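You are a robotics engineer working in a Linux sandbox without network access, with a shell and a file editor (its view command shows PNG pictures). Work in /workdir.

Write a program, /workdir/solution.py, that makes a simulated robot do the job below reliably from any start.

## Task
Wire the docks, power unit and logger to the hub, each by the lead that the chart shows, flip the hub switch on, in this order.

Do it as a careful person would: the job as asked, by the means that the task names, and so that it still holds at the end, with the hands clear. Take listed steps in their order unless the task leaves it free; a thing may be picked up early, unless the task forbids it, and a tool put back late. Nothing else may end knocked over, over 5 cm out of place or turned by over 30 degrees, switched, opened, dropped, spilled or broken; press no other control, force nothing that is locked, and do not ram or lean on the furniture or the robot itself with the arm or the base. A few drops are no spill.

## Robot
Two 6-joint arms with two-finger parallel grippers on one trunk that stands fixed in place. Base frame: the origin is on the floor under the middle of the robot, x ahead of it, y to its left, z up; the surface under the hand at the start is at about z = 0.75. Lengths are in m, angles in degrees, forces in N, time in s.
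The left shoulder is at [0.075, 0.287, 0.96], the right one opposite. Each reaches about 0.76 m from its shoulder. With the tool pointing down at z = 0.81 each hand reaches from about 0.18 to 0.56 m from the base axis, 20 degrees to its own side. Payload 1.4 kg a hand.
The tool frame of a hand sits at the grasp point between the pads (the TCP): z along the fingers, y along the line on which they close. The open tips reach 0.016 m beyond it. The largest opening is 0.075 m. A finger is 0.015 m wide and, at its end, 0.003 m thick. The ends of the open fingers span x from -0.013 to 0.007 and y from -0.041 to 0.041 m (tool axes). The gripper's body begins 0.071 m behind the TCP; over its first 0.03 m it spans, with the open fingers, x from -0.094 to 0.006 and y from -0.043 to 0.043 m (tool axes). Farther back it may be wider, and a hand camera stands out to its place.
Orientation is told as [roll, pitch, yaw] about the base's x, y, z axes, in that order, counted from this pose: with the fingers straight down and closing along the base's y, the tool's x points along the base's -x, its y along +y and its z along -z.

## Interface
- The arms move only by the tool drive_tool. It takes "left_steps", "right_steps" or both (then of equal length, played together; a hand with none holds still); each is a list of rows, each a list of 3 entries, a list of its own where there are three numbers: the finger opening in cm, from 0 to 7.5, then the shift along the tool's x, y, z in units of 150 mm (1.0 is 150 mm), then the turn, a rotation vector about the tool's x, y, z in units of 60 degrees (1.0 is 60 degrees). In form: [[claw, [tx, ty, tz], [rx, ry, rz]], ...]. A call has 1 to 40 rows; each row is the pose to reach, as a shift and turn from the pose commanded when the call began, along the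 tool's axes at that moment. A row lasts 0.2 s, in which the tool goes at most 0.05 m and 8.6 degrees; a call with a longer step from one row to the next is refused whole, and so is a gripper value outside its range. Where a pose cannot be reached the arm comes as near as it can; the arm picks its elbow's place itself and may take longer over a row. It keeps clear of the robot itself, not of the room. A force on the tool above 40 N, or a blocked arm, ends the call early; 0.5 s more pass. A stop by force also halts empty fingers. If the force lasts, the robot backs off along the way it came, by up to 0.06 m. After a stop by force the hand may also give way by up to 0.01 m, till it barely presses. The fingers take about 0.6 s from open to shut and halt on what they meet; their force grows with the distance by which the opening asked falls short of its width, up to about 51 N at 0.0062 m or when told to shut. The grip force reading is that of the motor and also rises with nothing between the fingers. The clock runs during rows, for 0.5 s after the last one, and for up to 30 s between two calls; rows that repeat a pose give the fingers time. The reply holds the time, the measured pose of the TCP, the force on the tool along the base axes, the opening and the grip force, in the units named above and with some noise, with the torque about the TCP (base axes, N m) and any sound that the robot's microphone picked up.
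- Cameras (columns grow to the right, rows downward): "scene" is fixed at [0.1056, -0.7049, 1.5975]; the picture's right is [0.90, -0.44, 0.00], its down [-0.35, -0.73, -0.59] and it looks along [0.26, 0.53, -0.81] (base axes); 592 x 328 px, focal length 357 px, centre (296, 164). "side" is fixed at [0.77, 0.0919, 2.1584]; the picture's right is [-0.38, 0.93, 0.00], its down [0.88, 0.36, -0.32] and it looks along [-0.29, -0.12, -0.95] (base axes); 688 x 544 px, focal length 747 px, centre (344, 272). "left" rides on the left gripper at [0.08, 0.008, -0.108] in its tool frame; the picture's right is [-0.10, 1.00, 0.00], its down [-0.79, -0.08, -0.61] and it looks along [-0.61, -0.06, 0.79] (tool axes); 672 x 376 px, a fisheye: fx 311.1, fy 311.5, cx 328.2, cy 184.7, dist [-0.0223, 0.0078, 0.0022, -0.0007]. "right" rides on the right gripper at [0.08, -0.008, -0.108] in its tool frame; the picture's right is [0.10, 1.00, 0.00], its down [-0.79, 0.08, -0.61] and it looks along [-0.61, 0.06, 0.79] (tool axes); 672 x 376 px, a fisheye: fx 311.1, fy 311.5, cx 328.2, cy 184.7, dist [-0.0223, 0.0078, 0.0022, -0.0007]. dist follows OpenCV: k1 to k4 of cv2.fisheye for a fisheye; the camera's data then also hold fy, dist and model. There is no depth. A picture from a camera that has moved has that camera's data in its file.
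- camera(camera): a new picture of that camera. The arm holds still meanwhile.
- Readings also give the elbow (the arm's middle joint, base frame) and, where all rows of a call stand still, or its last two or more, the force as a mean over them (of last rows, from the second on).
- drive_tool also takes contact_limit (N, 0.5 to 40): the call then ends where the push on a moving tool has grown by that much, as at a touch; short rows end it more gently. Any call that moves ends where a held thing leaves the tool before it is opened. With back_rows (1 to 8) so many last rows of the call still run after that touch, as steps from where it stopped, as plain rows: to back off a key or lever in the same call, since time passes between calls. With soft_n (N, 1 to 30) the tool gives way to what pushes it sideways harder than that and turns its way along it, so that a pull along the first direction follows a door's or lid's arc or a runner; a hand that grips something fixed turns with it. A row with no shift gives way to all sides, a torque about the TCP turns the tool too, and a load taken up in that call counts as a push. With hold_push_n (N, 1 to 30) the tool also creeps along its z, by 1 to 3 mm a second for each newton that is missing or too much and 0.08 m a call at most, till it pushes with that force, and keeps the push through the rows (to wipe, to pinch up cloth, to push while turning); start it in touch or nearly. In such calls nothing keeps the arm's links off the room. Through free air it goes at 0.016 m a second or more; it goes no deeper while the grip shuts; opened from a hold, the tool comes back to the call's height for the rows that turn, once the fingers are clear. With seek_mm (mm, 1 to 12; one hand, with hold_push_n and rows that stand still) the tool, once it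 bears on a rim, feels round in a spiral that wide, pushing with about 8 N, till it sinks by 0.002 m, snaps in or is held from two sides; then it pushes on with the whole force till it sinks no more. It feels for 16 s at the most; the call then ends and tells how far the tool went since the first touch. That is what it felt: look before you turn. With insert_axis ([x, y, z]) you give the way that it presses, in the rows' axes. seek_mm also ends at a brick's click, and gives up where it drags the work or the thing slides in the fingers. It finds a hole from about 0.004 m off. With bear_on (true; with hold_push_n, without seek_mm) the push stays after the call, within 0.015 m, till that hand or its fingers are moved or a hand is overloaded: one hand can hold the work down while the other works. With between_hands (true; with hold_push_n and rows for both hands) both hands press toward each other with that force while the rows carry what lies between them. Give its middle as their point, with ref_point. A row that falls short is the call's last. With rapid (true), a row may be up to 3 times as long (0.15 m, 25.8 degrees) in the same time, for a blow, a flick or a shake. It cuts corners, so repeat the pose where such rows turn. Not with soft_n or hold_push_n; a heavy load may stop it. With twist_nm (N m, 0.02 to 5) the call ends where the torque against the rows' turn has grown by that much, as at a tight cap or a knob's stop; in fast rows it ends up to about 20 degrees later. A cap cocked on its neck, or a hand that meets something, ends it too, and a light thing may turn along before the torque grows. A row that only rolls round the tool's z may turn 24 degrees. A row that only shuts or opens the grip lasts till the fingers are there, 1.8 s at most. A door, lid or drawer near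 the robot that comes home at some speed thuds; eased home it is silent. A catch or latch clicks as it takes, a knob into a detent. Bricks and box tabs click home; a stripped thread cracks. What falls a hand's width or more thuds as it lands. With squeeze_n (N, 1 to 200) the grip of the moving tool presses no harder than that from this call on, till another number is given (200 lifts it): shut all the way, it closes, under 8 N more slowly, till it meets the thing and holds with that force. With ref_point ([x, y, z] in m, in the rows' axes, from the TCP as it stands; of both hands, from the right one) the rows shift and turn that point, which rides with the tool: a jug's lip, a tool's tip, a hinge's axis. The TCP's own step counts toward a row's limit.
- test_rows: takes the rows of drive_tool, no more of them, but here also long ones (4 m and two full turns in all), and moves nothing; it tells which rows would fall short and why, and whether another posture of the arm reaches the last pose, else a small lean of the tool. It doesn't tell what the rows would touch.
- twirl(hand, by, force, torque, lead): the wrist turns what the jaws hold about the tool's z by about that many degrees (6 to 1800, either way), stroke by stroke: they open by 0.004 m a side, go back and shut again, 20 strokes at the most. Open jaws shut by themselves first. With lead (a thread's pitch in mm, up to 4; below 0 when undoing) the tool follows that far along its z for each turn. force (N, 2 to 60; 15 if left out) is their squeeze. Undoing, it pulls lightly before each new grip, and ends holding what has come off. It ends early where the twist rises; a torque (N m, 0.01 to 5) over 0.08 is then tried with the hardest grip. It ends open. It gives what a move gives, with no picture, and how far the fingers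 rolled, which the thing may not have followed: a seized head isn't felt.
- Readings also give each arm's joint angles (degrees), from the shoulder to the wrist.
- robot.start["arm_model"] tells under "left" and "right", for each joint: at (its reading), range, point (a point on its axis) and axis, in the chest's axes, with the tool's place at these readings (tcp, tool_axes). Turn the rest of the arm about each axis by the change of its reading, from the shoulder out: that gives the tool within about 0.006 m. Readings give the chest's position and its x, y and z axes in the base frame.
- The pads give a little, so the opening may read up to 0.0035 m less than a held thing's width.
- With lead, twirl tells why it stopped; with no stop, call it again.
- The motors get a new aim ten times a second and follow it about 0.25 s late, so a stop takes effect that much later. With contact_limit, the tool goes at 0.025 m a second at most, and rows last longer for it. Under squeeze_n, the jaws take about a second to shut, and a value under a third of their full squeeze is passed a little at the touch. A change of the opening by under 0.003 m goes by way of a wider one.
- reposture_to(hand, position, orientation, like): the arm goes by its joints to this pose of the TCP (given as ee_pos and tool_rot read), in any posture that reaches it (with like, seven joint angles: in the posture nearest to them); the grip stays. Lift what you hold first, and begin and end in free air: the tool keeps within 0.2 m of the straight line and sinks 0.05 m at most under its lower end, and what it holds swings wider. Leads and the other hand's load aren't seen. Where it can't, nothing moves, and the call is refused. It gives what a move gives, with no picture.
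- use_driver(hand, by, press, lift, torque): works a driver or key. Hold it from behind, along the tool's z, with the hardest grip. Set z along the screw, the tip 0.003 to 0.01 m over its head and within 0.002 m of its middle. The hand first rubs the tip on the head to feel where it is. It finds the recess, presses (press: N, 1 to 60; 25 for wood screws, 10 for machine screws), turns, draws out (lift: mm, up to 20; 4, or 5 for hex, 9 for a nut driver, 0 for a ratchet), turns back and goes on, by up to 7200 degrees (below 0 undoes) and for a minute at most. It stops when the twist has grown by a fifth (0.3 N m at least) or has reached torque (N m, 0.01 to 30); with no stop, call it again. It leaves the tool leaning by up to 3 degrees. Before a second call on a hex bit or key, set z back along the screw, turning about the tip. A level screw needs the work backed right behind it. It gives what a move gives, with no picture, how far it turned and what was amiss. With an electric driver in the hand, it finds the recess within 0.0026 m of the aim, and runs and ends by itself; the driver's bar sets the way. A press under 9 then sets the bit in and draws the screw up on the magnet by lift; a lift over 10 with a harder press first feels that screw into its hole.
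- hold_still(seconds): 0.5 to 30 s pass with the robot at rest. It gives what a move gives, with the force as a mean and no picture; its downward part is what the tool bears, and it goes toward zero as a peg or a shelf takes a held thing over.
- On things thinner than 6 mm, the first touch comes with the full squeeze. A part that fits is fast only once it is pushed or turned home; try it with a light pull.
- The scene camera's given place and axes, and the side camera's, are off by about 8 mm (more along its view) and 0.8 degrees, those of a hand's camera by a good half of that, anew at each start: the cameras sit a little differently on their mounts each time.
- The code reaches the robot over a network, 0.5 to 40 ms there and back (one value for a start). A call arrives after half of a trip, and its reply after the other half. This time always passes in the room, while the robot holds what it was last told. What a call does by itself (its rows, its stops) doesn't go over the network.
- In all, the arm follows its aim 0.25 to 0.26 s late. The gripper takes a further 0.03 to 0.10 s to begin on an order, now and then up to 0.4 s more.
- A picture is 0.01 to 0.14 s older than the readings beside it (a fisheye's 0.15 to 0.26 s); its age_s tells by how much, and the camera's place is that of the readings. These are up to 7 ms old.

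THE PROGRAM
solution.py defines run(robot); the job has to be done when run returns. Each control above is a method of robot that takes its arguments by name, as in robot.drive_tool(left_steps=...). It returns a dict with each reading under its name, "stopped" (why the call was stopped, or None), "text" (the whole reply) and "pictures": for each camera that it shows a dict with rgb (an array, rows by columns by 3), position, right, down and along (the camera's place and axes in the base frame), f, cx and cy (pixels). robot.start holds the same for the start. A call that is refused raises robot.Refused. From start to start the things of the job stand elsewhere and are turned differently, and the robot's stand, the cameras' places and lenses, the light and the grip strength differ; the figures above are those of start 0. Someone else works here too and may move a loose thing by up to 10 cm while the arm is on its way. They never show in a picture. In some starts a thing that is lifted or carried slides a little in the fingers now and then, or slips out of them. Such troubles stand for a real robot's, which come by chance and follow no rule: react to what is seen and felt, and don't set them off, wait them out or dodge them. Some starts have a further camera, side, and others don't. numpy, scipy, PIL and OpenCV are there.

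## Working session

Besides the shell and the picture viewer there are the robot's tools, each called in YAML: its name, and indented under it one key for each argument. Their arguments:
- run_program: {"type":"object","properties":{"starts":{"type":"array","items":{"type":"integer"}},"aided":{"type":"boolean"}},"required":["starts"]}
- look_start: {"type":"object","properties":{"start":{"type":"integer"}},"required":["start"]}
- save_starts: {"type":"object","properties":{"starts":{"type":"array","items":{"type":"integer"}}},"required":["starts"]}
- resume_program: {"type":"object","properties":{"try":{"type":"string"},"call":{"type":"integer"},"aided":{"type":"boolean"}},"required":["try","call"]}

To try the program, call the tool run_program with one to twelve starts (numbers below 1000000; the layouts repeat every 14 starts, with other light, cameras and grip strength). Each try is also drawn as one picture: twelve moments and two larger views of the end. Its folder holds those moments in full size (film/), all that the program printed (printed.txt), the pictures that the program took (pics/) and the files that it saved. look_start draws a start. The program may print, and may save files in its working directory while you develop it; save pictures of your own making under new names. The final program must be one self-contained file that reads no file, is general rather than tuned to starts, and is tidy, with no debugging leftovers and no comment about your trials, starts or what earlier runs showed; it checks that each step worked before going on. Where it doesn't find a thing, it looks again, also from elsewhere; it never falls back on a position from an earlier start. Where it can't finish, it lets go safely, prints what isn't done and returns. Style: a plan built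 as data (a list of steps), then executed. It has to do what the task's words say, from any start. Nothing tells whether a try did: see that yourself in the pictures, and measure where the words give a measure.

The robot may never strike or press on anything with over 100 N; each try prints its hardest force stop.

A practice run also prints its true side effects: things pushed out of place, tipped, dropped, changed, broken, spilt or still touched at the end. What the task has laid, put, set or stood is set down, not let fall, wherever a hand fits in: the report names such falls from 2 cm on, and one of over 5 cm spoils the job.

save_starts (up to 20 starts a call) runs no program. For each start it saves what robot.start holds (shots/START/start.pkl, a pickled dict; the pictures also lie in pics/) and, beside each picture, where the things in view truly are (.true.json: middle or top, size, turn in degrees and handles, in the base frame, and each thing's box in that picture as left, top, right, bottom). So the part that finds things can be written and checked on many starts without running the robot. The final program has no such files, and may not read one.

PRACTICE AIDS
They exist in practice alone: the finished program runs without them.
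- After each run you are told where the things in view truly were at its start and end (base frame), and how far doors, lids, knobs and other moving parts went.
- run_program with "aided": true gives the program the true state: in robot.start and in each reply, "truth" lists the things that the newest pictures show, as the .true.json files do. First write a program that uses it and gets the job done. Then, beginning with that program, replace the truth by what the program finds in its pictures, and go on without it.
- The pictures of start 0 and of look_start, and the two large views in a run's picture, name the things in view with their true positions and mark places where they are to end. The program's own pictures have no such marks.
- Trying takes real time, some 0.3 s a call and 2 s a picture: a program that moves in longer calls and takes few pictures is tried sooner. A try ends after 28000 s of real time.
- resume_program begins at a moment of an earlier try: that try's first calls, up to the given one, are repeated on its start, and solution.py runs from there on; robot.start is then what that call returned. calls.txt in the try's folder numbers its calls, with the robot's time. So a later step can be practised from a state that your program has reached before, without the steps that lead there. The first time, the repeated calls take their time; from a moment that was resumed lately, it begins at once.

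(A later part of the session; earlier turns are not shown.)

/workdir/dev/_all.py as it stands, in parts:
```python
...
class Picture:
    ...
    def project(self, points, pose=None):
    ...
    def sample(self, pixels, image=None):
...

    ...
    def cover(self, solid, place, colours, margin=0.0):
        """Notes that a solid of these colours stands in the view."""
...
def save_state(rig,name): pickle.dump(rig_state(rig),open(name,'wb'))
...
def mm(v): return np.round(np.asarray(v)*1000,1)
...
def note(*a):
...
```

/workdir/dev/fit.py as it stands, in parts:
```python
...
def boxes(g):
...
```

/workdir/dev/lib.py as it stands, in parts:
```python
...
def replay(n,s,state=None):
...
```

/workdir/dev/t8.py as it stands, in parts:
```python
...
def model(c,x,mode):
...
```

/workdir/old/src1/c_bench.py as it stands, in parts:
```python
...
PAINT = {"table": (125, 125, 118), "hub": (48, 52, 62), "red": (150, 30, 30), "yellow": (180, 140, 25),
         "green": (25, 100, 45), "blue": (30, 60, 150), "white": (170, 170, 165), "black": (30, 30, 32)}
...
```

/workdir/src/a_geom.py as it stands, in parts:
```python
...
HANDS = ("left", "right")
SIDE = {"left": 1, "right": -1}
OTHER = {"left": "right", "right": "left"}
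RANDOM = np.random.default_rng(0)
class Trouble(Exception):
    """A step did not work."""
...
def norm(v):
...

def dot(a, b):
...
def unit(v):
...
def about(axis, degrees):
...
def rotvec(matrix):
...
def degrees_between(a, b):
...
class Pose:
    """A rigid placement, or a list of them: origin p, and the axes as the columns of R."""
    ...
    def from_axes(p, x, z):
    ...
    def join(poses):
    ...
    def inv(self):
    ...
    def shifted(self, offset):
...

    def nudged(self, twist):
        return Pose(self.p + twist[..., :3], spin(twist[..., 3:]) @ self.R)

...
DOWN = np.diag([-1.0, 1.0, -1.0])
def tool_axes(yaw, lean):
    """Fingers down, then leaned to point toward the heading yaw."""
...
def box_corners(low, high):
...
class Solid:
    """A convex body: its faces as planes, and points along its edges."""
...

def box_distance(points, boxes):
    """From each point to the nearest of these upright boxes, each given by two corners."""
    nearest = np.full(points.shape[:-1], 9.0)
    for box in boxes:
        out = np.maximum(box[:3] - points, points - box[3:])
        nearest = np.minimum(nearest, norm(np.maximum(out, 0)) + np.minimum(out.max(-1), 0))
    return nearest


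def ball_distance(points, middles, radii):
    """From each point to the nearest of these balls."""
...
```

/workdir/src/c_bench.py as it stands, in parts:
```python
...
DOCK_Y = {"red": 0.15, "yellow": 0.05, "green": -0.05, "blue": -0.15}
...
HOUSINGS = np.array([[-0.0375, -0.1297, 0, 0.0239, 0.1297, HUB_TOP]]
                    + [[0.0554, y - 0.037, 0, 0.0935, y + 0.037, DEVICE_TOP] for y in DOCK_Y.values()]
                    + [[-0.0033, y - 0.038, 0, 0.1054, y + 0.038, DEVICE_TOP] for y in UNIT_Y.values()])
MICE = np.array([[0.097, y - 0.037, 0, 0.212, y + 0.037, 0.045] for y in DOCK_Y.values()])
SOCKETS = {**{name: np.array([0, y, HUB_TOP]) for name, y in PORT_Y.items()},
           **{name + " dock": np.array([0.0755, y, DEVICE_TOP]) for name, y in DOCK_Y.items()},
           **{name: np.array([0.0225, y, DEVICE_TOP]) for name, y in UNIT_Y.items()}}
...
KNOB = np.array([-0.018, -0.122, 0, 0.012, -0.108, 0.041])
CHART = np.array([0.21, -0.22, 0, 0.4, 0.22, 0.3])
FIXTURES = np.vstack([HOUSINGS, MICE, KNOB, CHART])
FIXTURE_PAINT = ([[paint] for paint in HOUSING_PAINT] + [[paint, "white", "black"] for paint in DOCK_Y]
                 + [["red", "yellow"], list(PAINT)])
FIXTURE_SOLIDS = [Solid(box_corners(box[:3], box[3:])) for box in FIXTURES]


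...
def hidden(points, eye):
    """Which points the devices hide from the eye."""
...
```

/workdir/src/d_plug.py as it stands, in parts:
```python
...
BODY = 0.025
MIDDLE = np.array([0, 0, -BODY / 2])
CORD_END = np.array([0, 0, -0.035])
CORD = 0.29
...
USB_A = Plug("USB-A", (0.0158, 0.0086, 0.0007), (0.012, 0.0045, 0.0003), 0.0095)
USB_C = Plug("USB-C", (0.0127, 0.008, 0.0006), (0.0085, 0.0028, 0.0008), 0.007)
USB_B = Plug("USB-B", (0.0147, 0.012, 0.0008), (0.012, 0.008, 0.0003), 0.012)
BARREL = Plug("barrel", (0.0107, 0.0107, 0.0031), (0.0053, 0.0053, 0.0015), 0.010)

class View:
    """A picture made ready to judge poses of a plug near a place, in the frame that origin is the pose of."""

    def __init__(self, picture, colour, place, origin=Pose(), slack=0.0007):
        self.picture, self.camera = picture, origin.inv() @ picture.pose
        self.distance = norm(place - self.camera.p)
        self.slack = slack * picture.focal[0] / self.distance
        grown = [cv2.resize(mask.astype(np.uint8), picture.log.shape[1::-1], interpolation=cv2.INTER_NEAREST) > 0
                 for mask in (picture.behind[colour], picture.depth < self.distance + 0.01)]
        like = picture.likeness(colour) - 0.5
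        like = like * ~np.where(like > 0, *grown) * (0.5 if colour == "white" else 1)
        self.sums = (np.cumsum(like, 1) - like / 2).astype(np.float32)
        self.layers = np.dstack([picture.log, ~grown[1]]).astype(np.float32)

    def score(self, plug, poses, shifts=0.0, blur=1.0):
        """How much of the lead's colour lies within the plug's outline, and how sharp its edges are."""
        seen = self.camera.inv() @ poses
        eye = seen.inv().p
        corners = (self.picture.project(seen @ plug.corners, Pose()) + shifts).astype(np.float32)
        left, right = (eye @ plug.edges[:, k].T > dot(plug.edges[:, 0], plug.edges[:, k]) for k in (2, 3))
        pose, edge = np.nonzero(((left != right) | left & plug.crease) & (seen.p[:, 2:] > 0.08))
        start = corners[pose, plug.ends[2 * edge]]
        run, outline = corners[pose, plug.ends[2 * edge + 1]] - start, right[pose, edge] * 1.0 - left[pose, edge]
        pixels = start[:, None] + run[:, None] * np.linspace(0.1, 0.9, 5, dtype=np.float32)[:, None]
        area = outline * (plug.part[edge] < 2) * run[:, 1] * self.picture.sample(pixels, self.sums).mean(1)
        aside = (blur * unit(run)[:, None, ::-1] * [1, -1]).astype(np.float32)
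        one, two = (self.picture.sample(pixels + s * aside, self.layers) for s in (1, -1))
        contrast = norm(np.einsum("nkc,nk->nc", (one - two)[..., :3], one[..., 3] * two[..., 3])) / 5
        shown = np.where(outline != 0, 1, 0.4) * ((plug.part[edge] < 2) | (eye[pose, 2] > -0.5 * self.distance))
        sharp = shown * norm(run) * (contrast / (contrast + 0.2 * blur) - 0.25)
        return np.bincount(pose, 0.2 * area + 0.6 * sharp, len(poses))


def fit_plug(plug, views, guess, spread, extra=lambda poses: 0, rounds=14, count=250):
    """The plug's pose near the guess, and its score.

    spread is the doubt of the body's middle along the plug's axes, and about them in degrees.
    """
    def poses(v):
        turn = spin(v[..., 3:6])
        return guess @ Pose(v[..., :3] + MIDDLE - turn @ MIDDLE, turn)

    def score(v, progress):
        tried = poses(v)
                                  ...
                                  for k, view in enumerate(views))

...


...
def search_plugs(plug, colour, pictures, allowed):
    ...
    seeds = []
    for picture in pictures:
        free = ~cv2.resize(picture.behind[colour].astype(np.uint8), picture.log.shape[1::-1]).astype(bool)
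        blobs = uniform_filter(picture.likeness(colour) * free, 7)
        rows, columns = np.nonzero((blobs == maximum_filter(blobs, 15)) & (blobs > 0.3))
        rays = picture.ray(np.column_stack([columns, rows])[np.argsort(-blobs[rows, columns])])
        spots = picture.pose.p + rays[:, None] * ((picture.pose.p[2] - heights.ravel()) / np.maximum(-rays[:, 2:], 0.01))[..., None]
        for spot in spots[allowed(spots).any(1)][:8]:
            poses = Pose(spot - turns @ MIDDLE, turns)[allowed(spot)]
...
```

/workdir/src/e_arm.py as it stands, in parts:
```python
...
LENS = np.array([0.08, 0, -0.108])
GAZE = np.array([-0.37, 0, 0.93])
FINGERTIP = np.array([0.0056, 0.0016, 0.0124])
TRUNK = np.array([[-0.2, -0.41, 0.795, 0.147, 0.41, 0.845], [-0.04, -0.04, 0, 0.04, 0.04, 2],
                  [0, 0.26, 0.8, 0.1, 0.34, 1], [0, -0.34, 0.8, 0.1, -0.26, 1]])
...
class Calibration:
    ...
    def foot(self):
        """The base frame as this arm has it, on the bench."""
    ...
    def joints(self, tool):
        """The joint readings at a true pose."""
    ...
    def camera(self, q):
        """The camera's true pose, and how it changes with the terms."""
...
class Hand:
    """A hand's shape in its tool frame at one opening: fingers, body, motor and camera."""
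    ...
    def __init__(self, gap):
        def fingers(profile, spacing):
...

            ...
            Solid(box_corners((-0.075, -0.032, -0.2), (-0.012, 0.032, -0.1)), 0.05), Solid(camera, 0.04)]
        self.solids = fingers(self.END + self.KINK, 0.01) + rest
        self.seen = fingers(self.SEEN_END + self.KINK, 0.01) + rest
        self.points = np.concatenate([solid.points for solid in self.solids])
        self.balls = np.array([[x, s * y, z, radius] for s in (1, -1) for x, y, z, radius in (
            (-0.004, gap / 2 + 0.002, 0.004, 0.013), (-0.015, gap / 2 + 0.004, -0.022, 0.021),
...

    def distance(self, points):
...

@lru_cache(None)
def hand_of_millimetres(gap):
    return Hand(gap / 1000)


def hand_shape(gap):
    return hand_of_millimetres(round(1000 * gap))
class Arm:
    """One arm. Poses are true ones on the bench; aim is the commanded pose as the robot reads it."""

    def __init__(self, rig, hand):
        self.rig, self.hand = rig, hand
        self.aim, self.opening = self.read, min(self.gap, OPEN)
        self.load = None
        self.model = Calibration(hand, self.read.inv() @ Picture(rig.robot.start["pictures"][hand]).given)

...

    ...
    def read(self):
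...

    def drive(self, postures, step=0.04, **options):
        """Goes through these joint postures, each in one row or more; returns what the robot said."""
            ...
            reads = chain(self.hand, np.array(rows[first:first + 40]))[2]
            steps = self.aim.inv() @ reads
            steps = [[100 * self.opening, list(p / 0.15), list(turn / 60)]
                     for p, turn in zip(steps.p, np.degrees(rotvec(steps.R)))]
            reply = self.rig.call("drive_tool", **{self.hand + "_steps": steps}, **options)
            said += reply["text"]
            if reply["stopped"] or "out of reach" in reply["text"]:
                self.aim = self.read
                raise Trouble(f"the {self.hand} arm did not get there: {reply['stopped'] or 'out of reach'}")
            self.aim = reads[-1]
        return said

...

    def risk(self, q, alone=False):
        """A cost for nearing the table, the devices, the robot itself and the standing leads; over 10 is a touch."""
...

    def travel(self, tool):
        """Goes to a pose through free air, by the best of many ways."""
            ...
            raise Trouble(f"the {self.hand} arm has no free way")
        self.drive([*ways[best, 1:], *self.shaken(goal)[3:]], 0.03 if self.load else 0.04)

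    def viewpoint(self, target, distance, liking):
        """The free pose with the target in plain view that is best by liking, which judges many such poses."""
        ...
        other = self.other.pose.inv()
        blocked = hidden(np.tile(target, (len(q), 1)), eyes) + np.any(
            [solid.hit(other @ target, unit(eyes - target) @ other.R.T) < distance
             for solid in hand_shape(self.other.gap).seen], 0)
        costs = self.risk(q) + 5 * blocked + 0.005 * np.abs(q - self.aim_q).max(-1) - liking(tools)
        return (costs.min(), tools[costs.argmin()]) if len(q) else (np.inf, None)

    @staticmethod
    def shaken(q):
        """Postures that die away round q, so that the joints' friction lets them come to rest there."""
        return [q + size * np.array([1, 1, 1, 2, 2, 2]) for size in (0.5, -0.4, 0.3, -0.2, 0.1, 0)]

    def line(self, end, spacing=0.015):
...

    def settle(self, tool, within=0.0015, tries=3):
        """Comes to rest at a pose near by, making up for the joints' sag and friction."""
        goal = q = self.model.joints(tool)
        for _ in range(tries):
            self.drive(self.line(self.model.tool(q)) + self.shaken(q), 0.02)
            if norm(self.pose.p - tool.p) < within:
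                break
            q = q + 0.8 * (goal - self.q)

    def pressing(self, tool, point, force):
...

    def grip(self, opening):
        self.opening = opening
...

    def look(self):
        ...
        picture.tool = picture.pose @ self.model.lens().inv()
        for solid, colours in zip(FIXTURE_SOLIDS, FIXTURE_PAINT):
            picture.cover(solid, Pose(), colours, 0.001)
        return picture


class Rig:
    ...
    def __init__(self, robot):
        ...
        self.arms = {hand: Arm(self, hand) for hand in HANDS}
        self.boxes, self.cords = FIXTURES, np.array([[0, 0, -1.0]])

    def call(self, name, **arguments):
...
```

View /workdir/view/a.png

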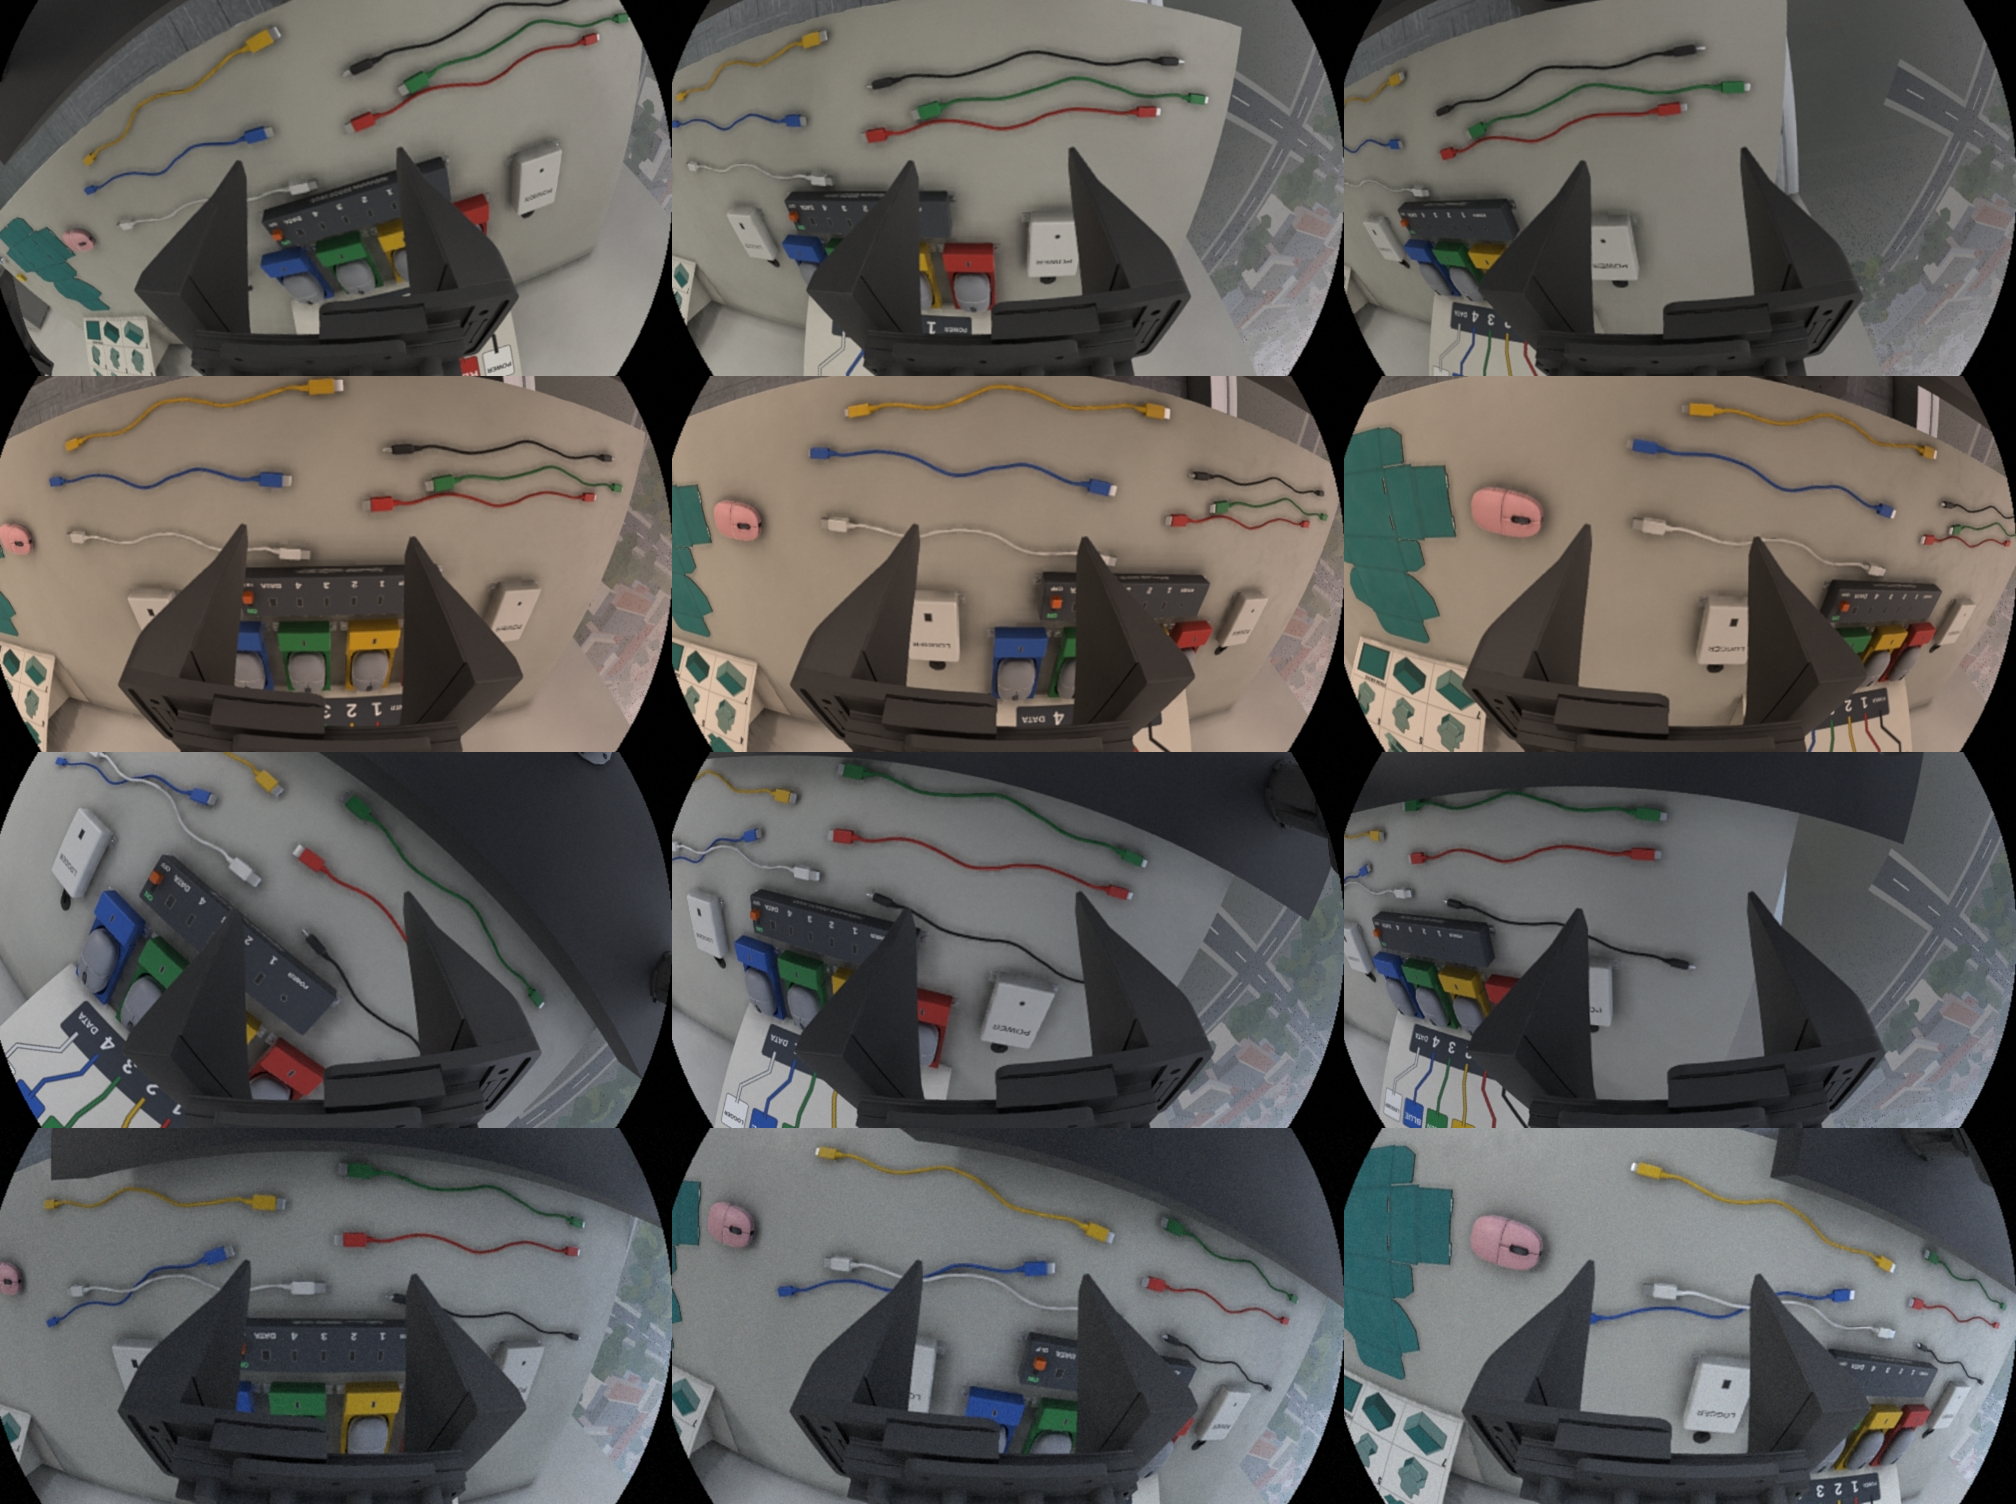

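```bash
cd /workdir; python3 - <<'EOF'
p='src/c_bench.py'; s=open(p).read()
s=s.replace('''FIXTURES = np.vstack([HOUSINGS, MICE, KNOB, CHART])''','''SHADE = np.array([-0.042, -0.135, 0, 0.06, 0.135, 0.001]), np.array([0.03, -0.19, 0, 0.21, 0.19, 0.001])
FIXTURES = np.vstack([HOUSINGS, MICE, KNOB, CHART, *SHADE])''').replace('''[["red", "yellow"], list(PAINT)])''','''[["red", "yellow"], list(PAINT), ["black"], ["black"]])''')
s=s.replace('''FIXTURE_SOLIDS = [Solid(box_corners(box[:3], box[3:])) for box in FIXTURES]
''','')
open(p,'w').write(s)

p='src/d_plug.py'; s=open(p).read()
a=s.index('class View'); b=s.index('def fit_plug')
s=s[:a]+'''class View:
    """A picture made ready to judge poses of a plug near a place, in the frame that origin is the pose of."""

    def __init__(self, picture, colour, place, origin=Pose(), slack=0.0007):
        self.picture, self.camera = picture, origin.inv() @ picture.pose
        self.distance = norm(place - self.camera.p)
        scale = picture.focal[0] / self.distance
        self.slack = slack * scale
        behind, covered = (cv2.resize(mask.astype(np.uint8), picture.log.shape[1::-1], interpolation=cv2.INTER_NEAREST) > 0
                           for mask in (picture.behind[colour], picture.depth < self.distance + 0.01))
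        like = picture.likeness(colour) - 0.5
        block = np.ones((int(0.012 * scale) * 2 + 3,) * 2, np.uint8)
        behind |= cv2.morphologyEx((like > -0.2).astype(np.uint8), cv2.MORPH_OPEN, block) > 0
        self.like = like * ~np.where(like > 0, behind, covered)
        self.weight = 0.1 if colour == "white" else 0.2
        self.sums = (np.cumsum(self.like, 1) - self.like / 2).astype(np.float32)
        self.layers = np.dstack([picture.log, ~covered]).astype(np.float32)

    def evidence(self, plug, poses, shifts=0.0, blur=1.0):
        """For each pose: the lead's colour in the outline, the outline's area, sharp edges, and all edges in view."""
        seen = self.camera.inv() @ poses
        eye = seen.inv().p
        corners = (self.picture.project(seen @ plug.corners, Pose()) + shifts).astype(np.float32)
        left, right = (eye @ plug.edges[:, k].T > dot(plug.edges[:, 0], plug.edges[:, k]) for k in (2, 3))
        pose, edge = np.nonzero(((left != right) | left & plug.crease) & (seen.p[:, 2:] > 0.08))
        start = corners[pose, plug.ends[2 * edge]]
        run, outline = corners[pose, plug.ends[2 * edge + 1]] - start, right[pose, edge] * 1.0 - left[pose, edge]
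        pixels = start[:, None] + run[:, None] * np.linspace(0.1, 0.9, 5, dtype=np.float32)[:, None]
        rise = outline * (plug.part[edge] < 2) * run[:, 1]
        aside = (blur * unit(run)[:, None, ::-1] * [1, -1]).astype(np.float32)
        one, two = (self.picture.sample(pixels + s * aside, self.layers) for s in (1, -1))
        free = one[..., 3] * two[..., 3]
        contrast = norm(np.einsum("nkc,nk->nc", (one - two)[..., :3], free)) / (free.sum(1) + 0.1)
        shown = np.where(outline != 0, 1, 0.4) * ((plug.part[edge] < 2) | (eye[pose, 2] > -0.5 * self.distance))
        length = shown * norm(run) * free.mean(1)
        return [np.bincount(pose, amount, len(poses)) for amount in (
            rise * self.picture.sample(pixels, self.sums).mean(1), rise * pixels[:, 2, 0],
            length * contrast / (contrast + 0.2 * blur), length)]

    def score(self, plug, poses, shifts=0.0, blur=1.0):
        colour, _, sharp, length = self.evidence(plug, poses, shifts, blur)
        return self.weight * colour + 0.6 * (sharp - 0.3 * length)

    def agreement(self, plug, pose):
        """How well the colour fills the outline, from -1 to 1, and how sharp the edges are, from 0 to 1."""
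        shifts = 0.5 * np.stack(np.meshgrid(range(-4, 5), range(-4, 5)), -1).reshape(-1, 1, 2)
        poses = pose.shifted(np.zeros((len(shifts), 3)))
        best = self.score(plug, poses, shifts).argmax()
        colour, area, sharp, length = (amount[best] for amount in self.evidence(plug, poses, shifts))
        return 2 * colour / max(area, 1), sharp / max(length, 30)


'''+s[b:]
s=s.replace('''    for picture in pictures:
        free = ~cv2.resize(picture.behind[colour].astype(np.uint8), picture.log.shape[1::-1]).astype(bool)
        blobs = uniform_filter(picture.likeness(colour) * free, 7)
        rows, columns = np.nonzero((blobs == maximum_filter(blobs, 15)) & (blobs > 0.3))
''','''    for view, picture in zip(views, pictures):
        blobs = uniform_filter(np.maximum(view.like, 0), 7) - uniform_filter(picture.likeness(colour), 25) / 2
        rows, columns = np.nonzero((blobs == maximum_filter(blobs, 15)) & (blobs > 0.03))
''').replace("spots[allowed(spots).any(1)][:8]","spots[allowed(spots).any(1)][:12]")
open(p,'w').write(s)

p='src/e_arm.py'; s=open(p).read()
s=s.replace("self.solids = fingers(self.END + self.KINK, 0.01) + rest","self.solids = fingers(self.END + self.KINK, 0.007) + rest")
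s=s.replace('''        self.balls = np.array([[x, s * y''','''        self.sides = np.repeat([1, -1, 1, -1, 0, 0, 0], [len(solid.points) for solid in self.solids])[:, None]
        self.balls = np.array([[x, s * y''')
s=s.replace('''        for solid, colours in zip(FIXTURE_SOLIDS, FIXTURE_PAINT):
            picture.cover(solid, Pose(), colours, 0.001)
''','''        for box, colours in zip(self.rig.boxes, self.rig.paints):
            picture.cover(box_solid(*box), Pose(), colours, 0.001)
''')
s=s.replace("self.boxes, self.cords = FIXTURES, np.array([[0, 0, -1.0]])","self.boxes, self.paints, self.cords = FIXTURES, FIXTURE_PAINT, np.array([[0, 0, -1.0]])")
s=s.replace("    def viewpoint(self, target, distance, liking):","    def viewpoint(self, target, distance, liking, alone):")
s=s.replace('''        blocked = hidden(np.tile(target, (len(q), 1)), eyes) + np.any(
''','''        blocked = hidden(np.tile(target, (len(q), 1)), eyes) + (not alone) * np.any(
''').replace("costs = self.risk(q) + 5 * blocked","costs = self.risk(q, alone) + 5 * blocked")
s=s.replace('''    def grip(self, opening):''','''    def can_reach(self, tools):
        """Asks the robot whether the arm gets through these poses."""
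        way = np.vstack([np.linspace(self.aim_q, self.model.joints(tools[0]), 4)[1:-1], self.model.joints(tools)])
        reply = self.rig.call("test_rows", **self.rows(chain(self.hand, way)[2]))
        return "no clear posture" not in reply["text"]

    def rest(self):
        """Goes out of the way, to its own side."""
        tool = self.model.foot() @ Pose([0.3, 0.46 * SIDE[self.hand], 0.97], tool_axes(10 * SIDE[self.hand], 5))
        if norm(self.pose.p - tool.p) > 0.03:
            self.travel(tool)

    def grip(self, opening):''')
s=s.replace('''            steps = self.aim.inv() @ reads
            steps = [[100 * self.opening, list(p / 0.15), list(turn / 60)]
                     for p, turn in zip(steps.p, np.degrees(rotvec(steps.R)))]
            reply = self.rig.call("drive_tool", **{self.hand + "_steps": steps}, **options)
''','''            reply = self.rig.call("drive_tool", **self.rows(reads), **options)
''')
s=s.replace('''    def drive(self, postures''','''    def rows(self, reads):
        steps = self.aim.inv() @ reads
        return {self.hand + "_steps": [[100 * self.opening, list(p / 0.15), list(turn / 60)]
                                       for p, turn in zip(steps.p, np.degrees(rotvec(steps.R)))]}

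    def drive(self, postures''')
s=s.replace('''                self.aim = self.read
                raise''','''                self.aim = self.read
                note('SHORT', extra(reply))  #D
                raise''')
s=s.replace('''    def settle(self, tool, within=0.0015, tries=3):
        """Comes to rest at a pose near by, making up for the joints' sag and friction."""
        goal = q = self.model.joints(tool)
        for _ in range(tries):
            self.drive(self.line(self.model.tool(q)) + self.shaken(q), 0.02)
            if norm(self.pose.p - tool.p) < within:
                break
            q = q + 0.8 * (goal - self.q)
''','''    def settle(self, tool, within=0.001, shake=1.0, point=PAD, tries=4):
        """Brings a point of the tool to rest as at this pose, making up for the joints' sag and friction."""
        goal, errors = self.model.joints(tool), []
        for k in range(tries):
            q = goal + self.sag
            self.drive(self.line(self.model.tool(q)) + self.shaken(q, shake), 0.02)
            errors.append(mm(self.pose @ point - tool @ point))  #D
            if norm(self.pose @ point - tool @ point) < within:
                break
            self.sag = np.clip(self.sag + 0.7 * (goal - self.q), -2.5, 2.5)
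        note(self.hand, 'settle', *errors, self.sag.round(2))  #D
''')
s=s.replace('''    def shaken(q):''','''    def shaken(q, shake=1.0):''').replace("return [q + size * np.array","return [q + shake * size * np.array")
s=s.replace("        self.load = None\n","        self.load, self.sag = None, np.zeros(6)\n")
s=s.replace('''        self.drive([*ways[best, 1:], *self.shaken(goal)[3:]], 0.03 if self.load else 0.04)
''','''        self.drive([*ways[best, 1:], *self.shaken(goal)[3:]], 0.03 if self.load else 0.04)
        self.sag = np.zeros(6)
''')
s=s.replace("GAZE = np","PAD = np.array([-0.002, 0, 0.008])\nGAZE = np")
open(p,'w').write(s)

p='src/a_geom.py'; s=open(p).read()
s=s.replace('''def box_distance(''','''@lru_cache(None)
def box_solid(*box):
    return Solid(box_corners(box[:3], box[3:]))


def box_distance(''')
s=s.replace('''    def nudged(self''','''    def backed(self, distance):
        return self.shifted(-np.asarray(distance)[..., None] * self.z)

    def turned(self, turn, point):
        """Turned about one of its own points; the turn is in the outer axes."""
        return Pose(self @ point - turn @ self.R @ point, turn @ self.R)

    def angle_to(self, other):
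        return np.degrees(np.arccos(np.clip(((self.R * other.R).sum((-1, -2)) - 1) / 2, -1, 1)))

    def nudged(self''')
open(p,'w').write(s)
EOF
cat > src/f_plan.py <<'EOF'
# ---------------------------------------------------------------- choosing grips
# A plug lies flat but goes in upright, and a hand cannot lean that far at the table. So it is
# mostly passed from hand to hand: one holds the front of its body, the other the rear.
# A grip is the tool's pose in the plug's frame.

SLANTS = np.repeat([35, 45, 58, 72, 90, 108, 123, -52, -70, -90, -115], 4)
TURNS = about(Z, np.tile([0, 90, 180, 270], len(SLANTS) // 4)) @ about(Y, -SLANTS)
STATIONS = np.arange(-0.031, 0.004, 0.002)
PAD_OUTLINE = ConvexHull([corner[:2] for corner in Hand.END + Hand.KINK]).equations
STAND_OFF = 0.06
PLAY = 0.013
HANDOVER_COST = 2.0


def grip_gap(plug, grips):
    return np.where(np.abs(grips.y[..., 0]) > 0.75, *plug.size)


def contact(plug, grips):
    """Points on the two sides that face the pads, in the tool's frame, and which of them the pads cover."""
    across, along = np.meshgrid(np.linspace(-0.42, 0.42, 6), np.linspace(-BODY + 0.0005, -0.0005, 25))
    sides = [np.stack([s + 0 * across, across], -1) for s in (0.5, -0.5)]
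    wide, thin = (np.concatenate([np.dstack([side[..., ::order] * plug.size, along]).reshape(-1, 3) for side in sides])
                  for order in (1, -1))
    points = grips.inv() @ np.where((np.abs(grips.y[..., 0]) > 0.75)[..., None, None], wide, thin)
    return points, (points[..., ::2] @ PAD_OUTLINE[:, :2].T + PAD_OUTLINE[:, 2]).max(-1) < 0


def weakness(plug, grips):
    """A cost for the pads covering little of the plug, and for bending its lead."""
    covered = contact(plug, grips)[1]
    share = covered.reshape(covered.shape[:-1] + (2, -1)).mean(-1).min(-1)
    area = share * BODY * np.sqrt(0.009 * (plug.size.sum() - grip_gap(plug, grips)))
    slant = degrees_between(grips.z, Z)
    return np.where(area > 35e-6, (70e-6 / (area + 1e-9)) ** 2 + (np.maximum(60 - slant, 0) / 30) ** 2, np.inf)


def hand_points(tools, gaps):
    shape = hand_shape(0)
    return tools @ (shape.points + shape.sides * Y * np.asarray(gaps)[..., None, None] / 2)


def clearance(tools, gaps, boxes):
    """The hand's distance from the table and the devices, less what its turn may be off by."""
    points, lever = hand_points(tools, gaps), norm(hand_shape(0).points - PAD)
    above = np.where(lever > 0.04, points[..., 2], 1)
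    return (np.minimum(above, box_distance(points, boxes[boxes[:, 5] > 0.01])) - 0.04 * lever).min(-1)


def hands_apart(plug, one, two):
    """The least distance between two hands on one plug, while either comes or goes; two holds many grips."""
    least = np.inf
    for still, moving in ((one, two), (two, one)):
        shut, other = (float(np.ravel(grip_gap(plug, grip))[0]) - 0.001 for grip in (still, moving))
        for gap, back in ((other, 0), (other + PLAY, 0), (other + PLAY, 0.015), (other + PLAY, 0.04)):
            between = still.inv() @ moving.backed(back)
            for place, a, b in ((between, shut, gap), (between.inv(), gap, shut)):
                points = place @ hand_shape(b).points
                least = np.minimum(least, (hand_shape(a).distance(points) - 0.05 * norm(points - PAD)).min(-1))
    return least


def cramp(room):
    return np.where(room > 3, (8 / np.maximum(room, 3)) ** 2, np.inf)


class Load:
    """A plug to be put into a socket. anchor is where its lead's other end is fast, pose where it is in a hand."""

    def __init__(self, rig, colour, plug, socket, anchor):
        self.rig, self.colour, self.plug, self.socket, self.anchor = rig, colour, plug, socket, anchor
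        self.seats = Pose(SOCKETS[socket], about(Z, np.arange(0, 360, 15 if plug.round else 180)) @ DOWN)
        self.pose, self.views = None, []

    def strain(self, poses):
        """A cost for the plug nearing anything, and for its lead getting taut."""
        middles = poses @ MIDDLE
        near = 0.04 - np.minimum(middles[..., 2], box_distance(middles, self.rig.boxes))
        cost = 10 * (np.maximum(near, 0) / 0.025) ** 3
        if self.anchor is not None:
            span = norm(poses @ (CORD_END - 0.025 * Z) - self.anchor - 0.025 * Z) + 0.05
            cost = cost + 10 * (np.maximum(span - CORD + 0.04, 0) / 0.04) ** 2
        return cost


class Planner:
    """Finds the cheapest chain of grips from where a plug is to its socket."""

    def __init__(self, rig):
        self.rig, self.blocks = rig, {}
        self.places = Pose(RANDOM.uniform([-0.2, -0.15, 0.09], [-0.05, 0.22, 0.22], (5000, 3)),
                           Rotation.random(5000, random_state=RANDOM).as_matrix())
        self.grips = Pose(STATIONS[:, None] * Z - (TURNS @ PAD)[:, None], TURNS[:, None])
        self.reach = {hand: np.array([self.hold_cost(arm, self.places @ grip) for grip in self.grips[:, len(STATIONS) // 2]])
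                      for hand, arm in rig.arms.items()}

    @staticmethod
    def hold_cost(arm, tools):
        """The cost of a hand being at these poses, and of backing away from them."""
        cost = cramp(np.minimum(arm.model.room(tools), arm.model.room(tools.backed(STAND_OFF))))
        fine = np.isfinite(cost)
        for back in (0, STAND_OFF):
            cost[fine] += 0.5 * arm.risk(arm.model.joints(tools[fine].backed(back)), alone=True)
        return cost

    def picks(self, arm, load, pose, pictures):
        """Ways to pick the plug up: cost, row and column of the grip, tool pose and opening."""
        plug, count = load.plug, 12000
        rows, columns = RANDOM.choice(np.flatnonzero(np.abs(SLANTS) > 50), count), RANDOM.integers(len(STATIONS), size=count)
        level = Pose.from_axes(pose.p, np.cross(Z, pose.z) * np.sign(np.cross(Z, pose.z) @ pose.x + 1e-9), pose.z)
        pose = level if plug.round else pose
        roll = np.degrees(np.arctan2(level.x @ pose.y, level.x @ pose.x))
        rough = RANDOM.random((2, count)) < 0.4
        rolls = ((roll + 45) % 90 - 45) * RANDOM.random(count) ** 0.3 + rough[0] * RANDOM.normal(0, 14, count)
        skews = rough[1] * RANDOM.normal(0, 25, count)
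        tools = pose.turned(about(Z, skews) @ about(pose.z, rolls), MIDDLE) @ self.grips[rows, columns]
        costs = (rolls / (40 if plug.round else 16)) ** 2 + (skews / 18) ** 2 + cramp(arm.model.room(tools))
        keep = np.flatnonzero(np.isfinite(costs) & (tools.z[:, 2] < -0.4) & (np.abs(tools.y[:, 2]) < 0.6))[:2500]
        rows, columns, costs, tools = rows[keep], columns[keep], costs[keep], tools[keep]
        points, covered = contact(plug, pose.inv() @ tools)
        plays = RANDOM.choice([0.007, 0.01, 0.015], len(keep))
        openings = 2 * (np.abs(points[..., 1]) * covered).max(1) + plays
        tools = self.above_table(tools, openings)
        costs = costs + (0.015 - plays) / 0.008 + weakness(plug, pose.inv() @ tools) + self.hold_cost_near(arm, tools, openings)
        landing = np.array([[x, s, 0.013] for x in (-0.012, -0.003, 0.006) for s in (-0.5, -0.38, 0.38, 0.5)])
        spots = tools @ (landing * np.stack([1 + 0 * plays, openings + 0.005, 1 + 0 * plays], -1)[:, None])
        others = [[picture.sample(picture.project(spots), picture.likeness(colour)) for picture in pictures]
                  for colour in DOCK_Y if colour != load.colour]
        return costs + np.min(others, 1).max(0).sum(-1), rows, columns, tools, openings

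    @staticmethod
    def above_table(tools, openings):
        tips = tools @ (np.array([[x, s, z] for x, z, _ in Hand.END + Hand.KINK for s in (0.5, -0.5)])
                        * np.stack(np.broadcast_arrays(1, np.asarray(openings) + 0.004, 1), -1)[..., None, :])
        return tools.shifted(np.maximum(-tips[..., 2].min(-1), 0)[..., None] * Z)

    def hold_cost_near(self, arm, tools, gaps):
        """As hold_cost, for a hand that works close to the table or the devices."""
        cost = cramp(np.minimum(arm.model.room(tools), arm.model.room(tools.backed(STAND_OFF))))
        fine = np.isfinite(cost)
        tools, gaps = tools[fine], np.broadcast_to(gaps, cost.shape)[fine]
        room = np.minimum(clearance(tools, gaps, self.rig.boxes), clearance(tools.backed(0.02), gaps, self.rig.boxes))
        cost[fine] += (np.where(room > -0.001, (np.maximum(0.005 - room, 0) / 0.003) ** 2, np.inf)
                       + arm.crowding(arm.model.joints(tools)) + 0.3 * arm.risk(arm.model.joints(tools.backed(STAND_OFF)), alone=True))
        return cost

    def seatings(self, arm, load, grips, weak):
        """For each grip: the cost of putting the plug in with it, and the best way round for the plug."""
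        costs = np.full((len(load.seats),) + weak.shape, np.inf)
        slants = np.degrees(np.arctan2(grips.x[..., 2], grips.z[..., 2]))
        usable = np.isfinite(weak) & (slants > 22) & (slants < 68)
        for k, seat in enumerate(load.seats):
            tools = seat @ grips[usable]
            costs[k][usable] = (self.hold_cost_near(arm, tools, grip_gap(load.plug, grips[usable]) + 0.009)
                                + cramp(arm.model.room(tools.shifted(0.04 * Z))) + ((slants[usable] - 42) / 20) ** 2)
        return costs.min(0), costs.argmin(0)

    def block(self, plug, grips, one, two):
        """The cost of nearness between the hands, for all stations of two rows of grips."""
        key = plug.name, one, two
        if key not in self.blocks or len(TURNS) in key:
            count = len(STATIONS)
            shifts = np.arange(1 - count, count)
            apart, far = np.zeros(len(shifts)), np.abs(shifts) > 3
            apart[far] = hands_apart(plug, grips[one, 0], grips[two, 0].shifted(0.002 * shifts[far, None] * Z))
            costs = np.where(apart > 0.0005, (np.maximum(0.004 - apart, 0) / 0.002) ** 2, np.inf)
            self.blocks[key] = costs[np.arange(count) - np.arange(count)[:, None] + count - 1]
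        return self.blocks[key]

    def meeting(self, giver, load, grips, rough, detour):
        """The best pose of the plug for passing it between these two grips, and its cost."""
        twists = RANDOM.normal(size=(8, 30, 6)) * ([0.02] * 3 + [0.15] * 3)
        places = Pose.join([self.places[np.argsort(rough)[:30]].nudged(twists * np.linspace(0, 1, 8)[:, None, None])])
        costs, balls = detour(places), []
        for arm, grip in zip((giver, giver.other), grips):
            costs = costs + self.hold_cost(arm, places @ grip)
            balls.append([arm.balls(arm.model.joints(places @ grip.backed(back))) for back in (0, STAND_OFF)])
        for one, two in ((0, 0), (0, 1), (1, 0)):
            for (middles, radii), others in ((balls[0][one], balls[1][two]), (balls[1][two], balls[0][one])):
                gap = (ball_distance(middles[:, Arm.WRIST_BALLS], *others) - radii[Arm.WRIST_BALLS]).min(-1)
                costs = costs + 3 * (np.maximum(0.035 - gap, 0) / 0.03) ** 3
        return costs.min(), places[costs.argmin()]

    def plan(self, load, pose, holder=None, pictures=()):
        """The next move for a plug at this pose, lying or held: a dict with the arm and what it needs."""
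        plug, arms, middle = load.plug, self.rig.arms, len(STATIONS) // 2
        held = load.pose.inv() if holder else self.grips[0, middle]
        extra = held.shifted((STATIONS - STATIONS[middle])[:, None] * Z)
        grips = Pose(np.concatenate([self.grips.p, extra.p[None]]), np.concatenate([self.grips.R, extra.R[None]]))
        weak = weakness(plug, grips)
        weak[-1] = np.where((np.arange(len(STATIONS)) == middle) & bool(holder), min(weak[-1, middle], 4), np.inf)
        if holder:
            starts = {holder.hand: (weak[-1, [middle]], [-1], [middle])}
        else:
            starts = {hand: self.picks(arm, load, pose, pictures) for hand, arm in arms.items()}

        def detour(places):
            turns = places.angle_to(pose) + np.min([places.angle_to(seat) for seat in load.seats], 0)
            return load.strain(places) + (turns / 200) ** 2 + 4 * norm(places.p - pose.p) + 2 * norm(places.p - load.seats.p[0])

        reach = {hand: np.vstack([self.reach[hand], self.hold_cost(arm, self.places @ held)]) for hand, arm in arms.items()}
        detours = detour(self.places)
        meets = {"left": np.array([(row + detours + reach["right"]).min(1) for row in reach["left"]])}
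        meets["right"] = meets["left"].T
        covered = contact(plug, grips)[1].reshape(weak.shape + (2, 25, 6)).any((2, 4))
        rear, front = covered.argmax(-1), 24 - covered[..., ::-1].argmax(-1)
        ahead = rear[:, :, None, None] > front
        near = np.where(ahead | ahead.transpose(2, 3, 0, 1), np.float32(0), np.float32(np.inf))
        seatings = {hand: self.seatings(arm, load, grips, weak) for hand, arm in arms.items()}
        checked = {}
        for _ in range(150):
            to_go = [{hand: seatings[hand][0] for hand in HANDS}]
            for _ in range(2):
                to_go.append({hand: ((near + (to_go[-1][OTHER[hand]] + weak).astype(np.float32)).min(3)
                                     + meets[hand][:, None]).min(2) + HANDOVER_COST for hand in HANDS})
            totals = {(passes, hand): start[0] + to_go[passes][hand][start[1], start[2]]
                      for passes in range(3) for hand, start in starts.items() if len(start[0])}
            if not totals or min(total.min() for total in totals.values()) > 40:
                break
            passes, first = min(totals, key=lambda key: totals[key].min())
            choice, fresh, chain = totals[passes, first].argmin(), False, []
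            hand, row, column = first, starts[first][1][choice] % len(weak), starts[first][2][choice]
            for left in range(passes - 1, -1, -1):
                onward = to_go[left][OTHER[hand]] + weak + meets[hand][row][:, None]
                after = np.unravel_index((near[row, column] + onward).argmin(), weak.shape)
                key = (row, after[0])[::SIDE[hand]]
                if key not in checked:
                    fresh, block = True, self.block(plug, grips, row, after[0])
                    near[row, :, after[0]], near[after[0], :, row] = block, block.T
                    meets["left"][key], checked[key] = self.meeting(
                        arms[hand], load, (grips[row, column], grips[after]),
                        detours + reach[hand][row] + reach[OTHER[hand]][after[0]], detour)
                chain.append({"place": checked[key], "grips": grips[after[0]], "onward": onward[after[0]]})
                chain[-1]['say'] = (hand, (np.r_[SLANTS, 0][row], row % 4, mm(STATIONS[column])), (SLANTS[after[0]], after[0] % 4, mm(STATIONS[after[1]])), near[row, column][after].round(1), meets[hand][row, after[0]].round(1), weak[after].round(1))  #D
                hand, (row, column) = OTHER[hand], after
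            if not fresh:
                move = {"arm": arms[first], "passes": chain, "seat": load.seats[seatings[hand][1][row, column]]}
                if not holder:
                    move.update(tool=starts[first][3][choice], opening=starts[first][4][choice])
                note('plan', first, passes, round(totals[passes, first].min(), 1), 'start', round(starts[first][0][choice], 1), 'seat', round(seatings[hand][0][row, column], 1), len(checked), *[str(c['say']).replace('np.float64', '').replace('np.int64', '').replace('np.float32', '') for c in chain])  #D
                return move
        raise Trouble(f"no way was found to bring the {load.colour} plug to its socket")


EOF
python3 - <<'EOF'
p='/workdir/src/e_arm.py'; s=open(p).read()
a=s.index('    def risk('); b=s.index('    def travel(')
s=s[:a]+'''    def crowding(self, q):
        """A cost for nearing the robot's trunk and the standing leads."""
        middles, radii = self.balls(q)
        trunk = (box_distance(self.model.foot().inv() @ middles, TRUNK) - radii)[..., :-3].min(-1)
        snag = np.maximum(0.01 + radii - ball_distance(middles, self.rig.cords, 0), 0).max(-1)
        return 5 * (np.maximum(0.025 - trunk, 0) / 0.025) ** 3 + 60 * snag

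    def risk(self, q, alone=False):
        """A cost for nearing anything; over 10 is a touch."""
        middles, radii = self.balls(q)
        gaps = np.minimum(middles[..., 2], box_distance(middles, self.rig.boxes))
        if not alone:
            gaps = np.minimum(gaps, ball_distance(middles, *self.other.balls(self.other.q)))
        return 10 * (np.maximum(0.03 - (gaps - radii).min(-1), 0) / 0.03) ** 3 + self.crowding(q)

'''+s[b:]
s=s.replace('''aim is the commanded pose as the robot reads it."""
''','''aim is the commanded pose as the robot reads it."""

    WRIST_BALLS = [11, 14, 15, 16, 17, 18]
''')
open(p,'w').write(s)
p='/workdir/dev/lib.py'; s=open(p).read()
s+='''note=print
'''
open(p,'w').write(s)
EOF
cat > dev/v10.py <<'EOF'
from lib import *
import cProfile,pstats
rig,pics=replay(20,3); save_state(rig,'state3.pkl')
for a in rig.arms.values(): a.opening=0.025
t=time.time(); pl=Planner(rig); print('init',time.time()-t,[np.isfinite(r).mean() for r in pl.reach.values()])
def flat(m,yaw,dip=0): u=about(Z,yaw)@about(X,-dip)@Y; return Pose.from_axes(np.array(m)/1000+0.0125*u,np.cross(u,Z),u)
pr=cProfile.Profile(); pr.enable()
for col,plug,sock,anc,pose in (('yellow',USB_A,'2',None,flat((-254,-20,4.3),1)),('red',USB_A,'1',None,flat((-121,47,4.3),-175)),('green',USB_A,'3',None,flat((-148,120,4.3),-164)),('yellow',USB_C,'yellow dock','2',flat((-160,-150,12),140,28)),('blue',USB_C,'blue dock','4',flat((-120,-250,12),160,28)),('black',BARREL,'POWER',None,flat((-186,66,5.3),-174)),('white',USB_B,'DATA',None,flat((-57,-60,6),-5))):
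    load=Load(rig,col,plug,sock,None if anc is None else SOCKETS[anc]+0.035*Z); t=time.time()
    try: m=pl.plan(load,pose,pictures=pics[7:9]); print(col,round(time.time()-t,1),mm(m['tool'].p),m['tool'].z.round(2),mm(m['opening']),[(mm(c['place'].p),c['place'].z.round(1)) for c in m['passes']])
    except Trouble as e: print(e,time.time()-t)
pr.disable(); pstats.Stats(pr).sort_stats('cumtime').print_stats(14)
EOF
cd dev; python3 v10.py 2>&1 | cut -c1-260
```

```text
init 5.529226779937744 [np.float64(0.09895), np.float64(0.1026)]
plan right 1 5.6 start 0.5 seat 0.1 2 ('right', ((-90), (1), (-3.0)), ((45), (2), (-25.0)), (0.0), (2.2), (0.8))
yellow 3.7 [-254.1  -12.5   16. ] [ 0.  0. -1.] 30.8 [(array([-180.4,   -1.1,  117.1]), array([ 0.8, -0.3, -0.5]))]
plan left 0 3.9 start 2.6 seat 1.3 0
red 3.1 [-118.9   53.7   17.9] [-0.16 -0.5  -0.85] 38.8 []
plan left 1 6.5 start 1.8 seat 0.1 4 ('left', ((-90), (1), (-3.0)), ((45), (0), (-25.0)), (0.0), (1.8), (0.8))
green 3.2 [-144.8  113.2   16. ] [-0. -0. -1.] 34.4 [(array([-144. ,  124.6,   85.1]), array([ 0.8,  0.1, -0.5]))]
plan left 0 7.3 start 4.0 seat 3.3 4
yellow 2.8 [-153.  -138.6   27.6] [ 0.11 -0.2  -0.97] 29.0 []
plan right 2 10.8 start 0.6 seat 0.1 74 ('right', ((90), (3), (-23.0)), ((123), (0), (3.0)), (0.0), (2.0), (0.8)) ('left', ((123), (0), (3.0)), ((45), (0), (-27.0)), (0.0), (2.0), (1.2))
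blue 16.2 [-118.7 -246.5   23.1] [ 0.16  0.44 -0.88] 27.7 [(array([ -77.2, -121.8,  115.5]), array([-0.9,  0.3, -0.2])), (array([ -66. , -107.1,  110.4]), array([-0.3,  0.8, -0.5]))]
plan left 0 3.5 start 2.8 seat 0.7 0
black 6.2 [-183.    76.6   17.9] [-0.15 -0.51 -0.85] 33.9 []
plan left 1 8.3 start 3.4 seat 0.1 3 ('left', ((123), (3), (-3.0)), ((45), (2), (-27.0)), (0.1), (1.4), (1.2))
white 2.9 [-57.8 -44.5  17.2] [ 0.03 -0.54 -0.84] 24.9 [(array([-95.5, -24.3, 137.9]), array([-0.7,  0.5, -0.6]))]
         2149372 function calls (2149286 primitive calls) in 38.173 seconds

   Ordered by: cumulative time
   List reduced from 293 to 14 due to restriction <14>

   ncalls  tottime  percall  cumtime  percall filename:lineno(function)
        7    0.237    0.034   38.164    5.452 /workdir/dev/_all.py:1182(plan)
     1276    6.451    0.005   20.372    0.016 /workdir/dev/_all.py:170(box_distance)
       86    0.014    0.000   18.986    0.221 /workdir/dev/_all.py:1135(hold_cost_near)
    37109   18.158    0.000   18.158    0.000 {method 'reduce' of 'numpy.ufunc' objects}
    23130    0.050    0.000   17.364    0.001 {method 'max' of 'numpy.ndarray' objects}
      172    0.087    0.001   16.898    0.098 /workdir/dev/_all.py:1041(clearance)
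       14    0.057    0.004   15.490    1.106 /workdir/dev/_all.py:1104(picks)
       87    0.013    0.000    8.324    0.096 /workdir/dev/_all.py:1156(block)
       87    0.164    0.002    8.296    0.095 /workdir/dev/_all.py:1048(hands_apart)
     1392    0.028    0.000    7.408    0.005 /workdir/dev/_all.py:759(distance)
     9744    2.244    0.000    7.223    0.001 /workdir/dev/_all.py:154(distance)
       87    0.054    0.001    6.705    0.077 /workdir/dev/_all.py:1168(meeting)
      188    0.015    0.000    5.719    0.030 /workdir/dev/_all.py:1095(hold_cost)
```

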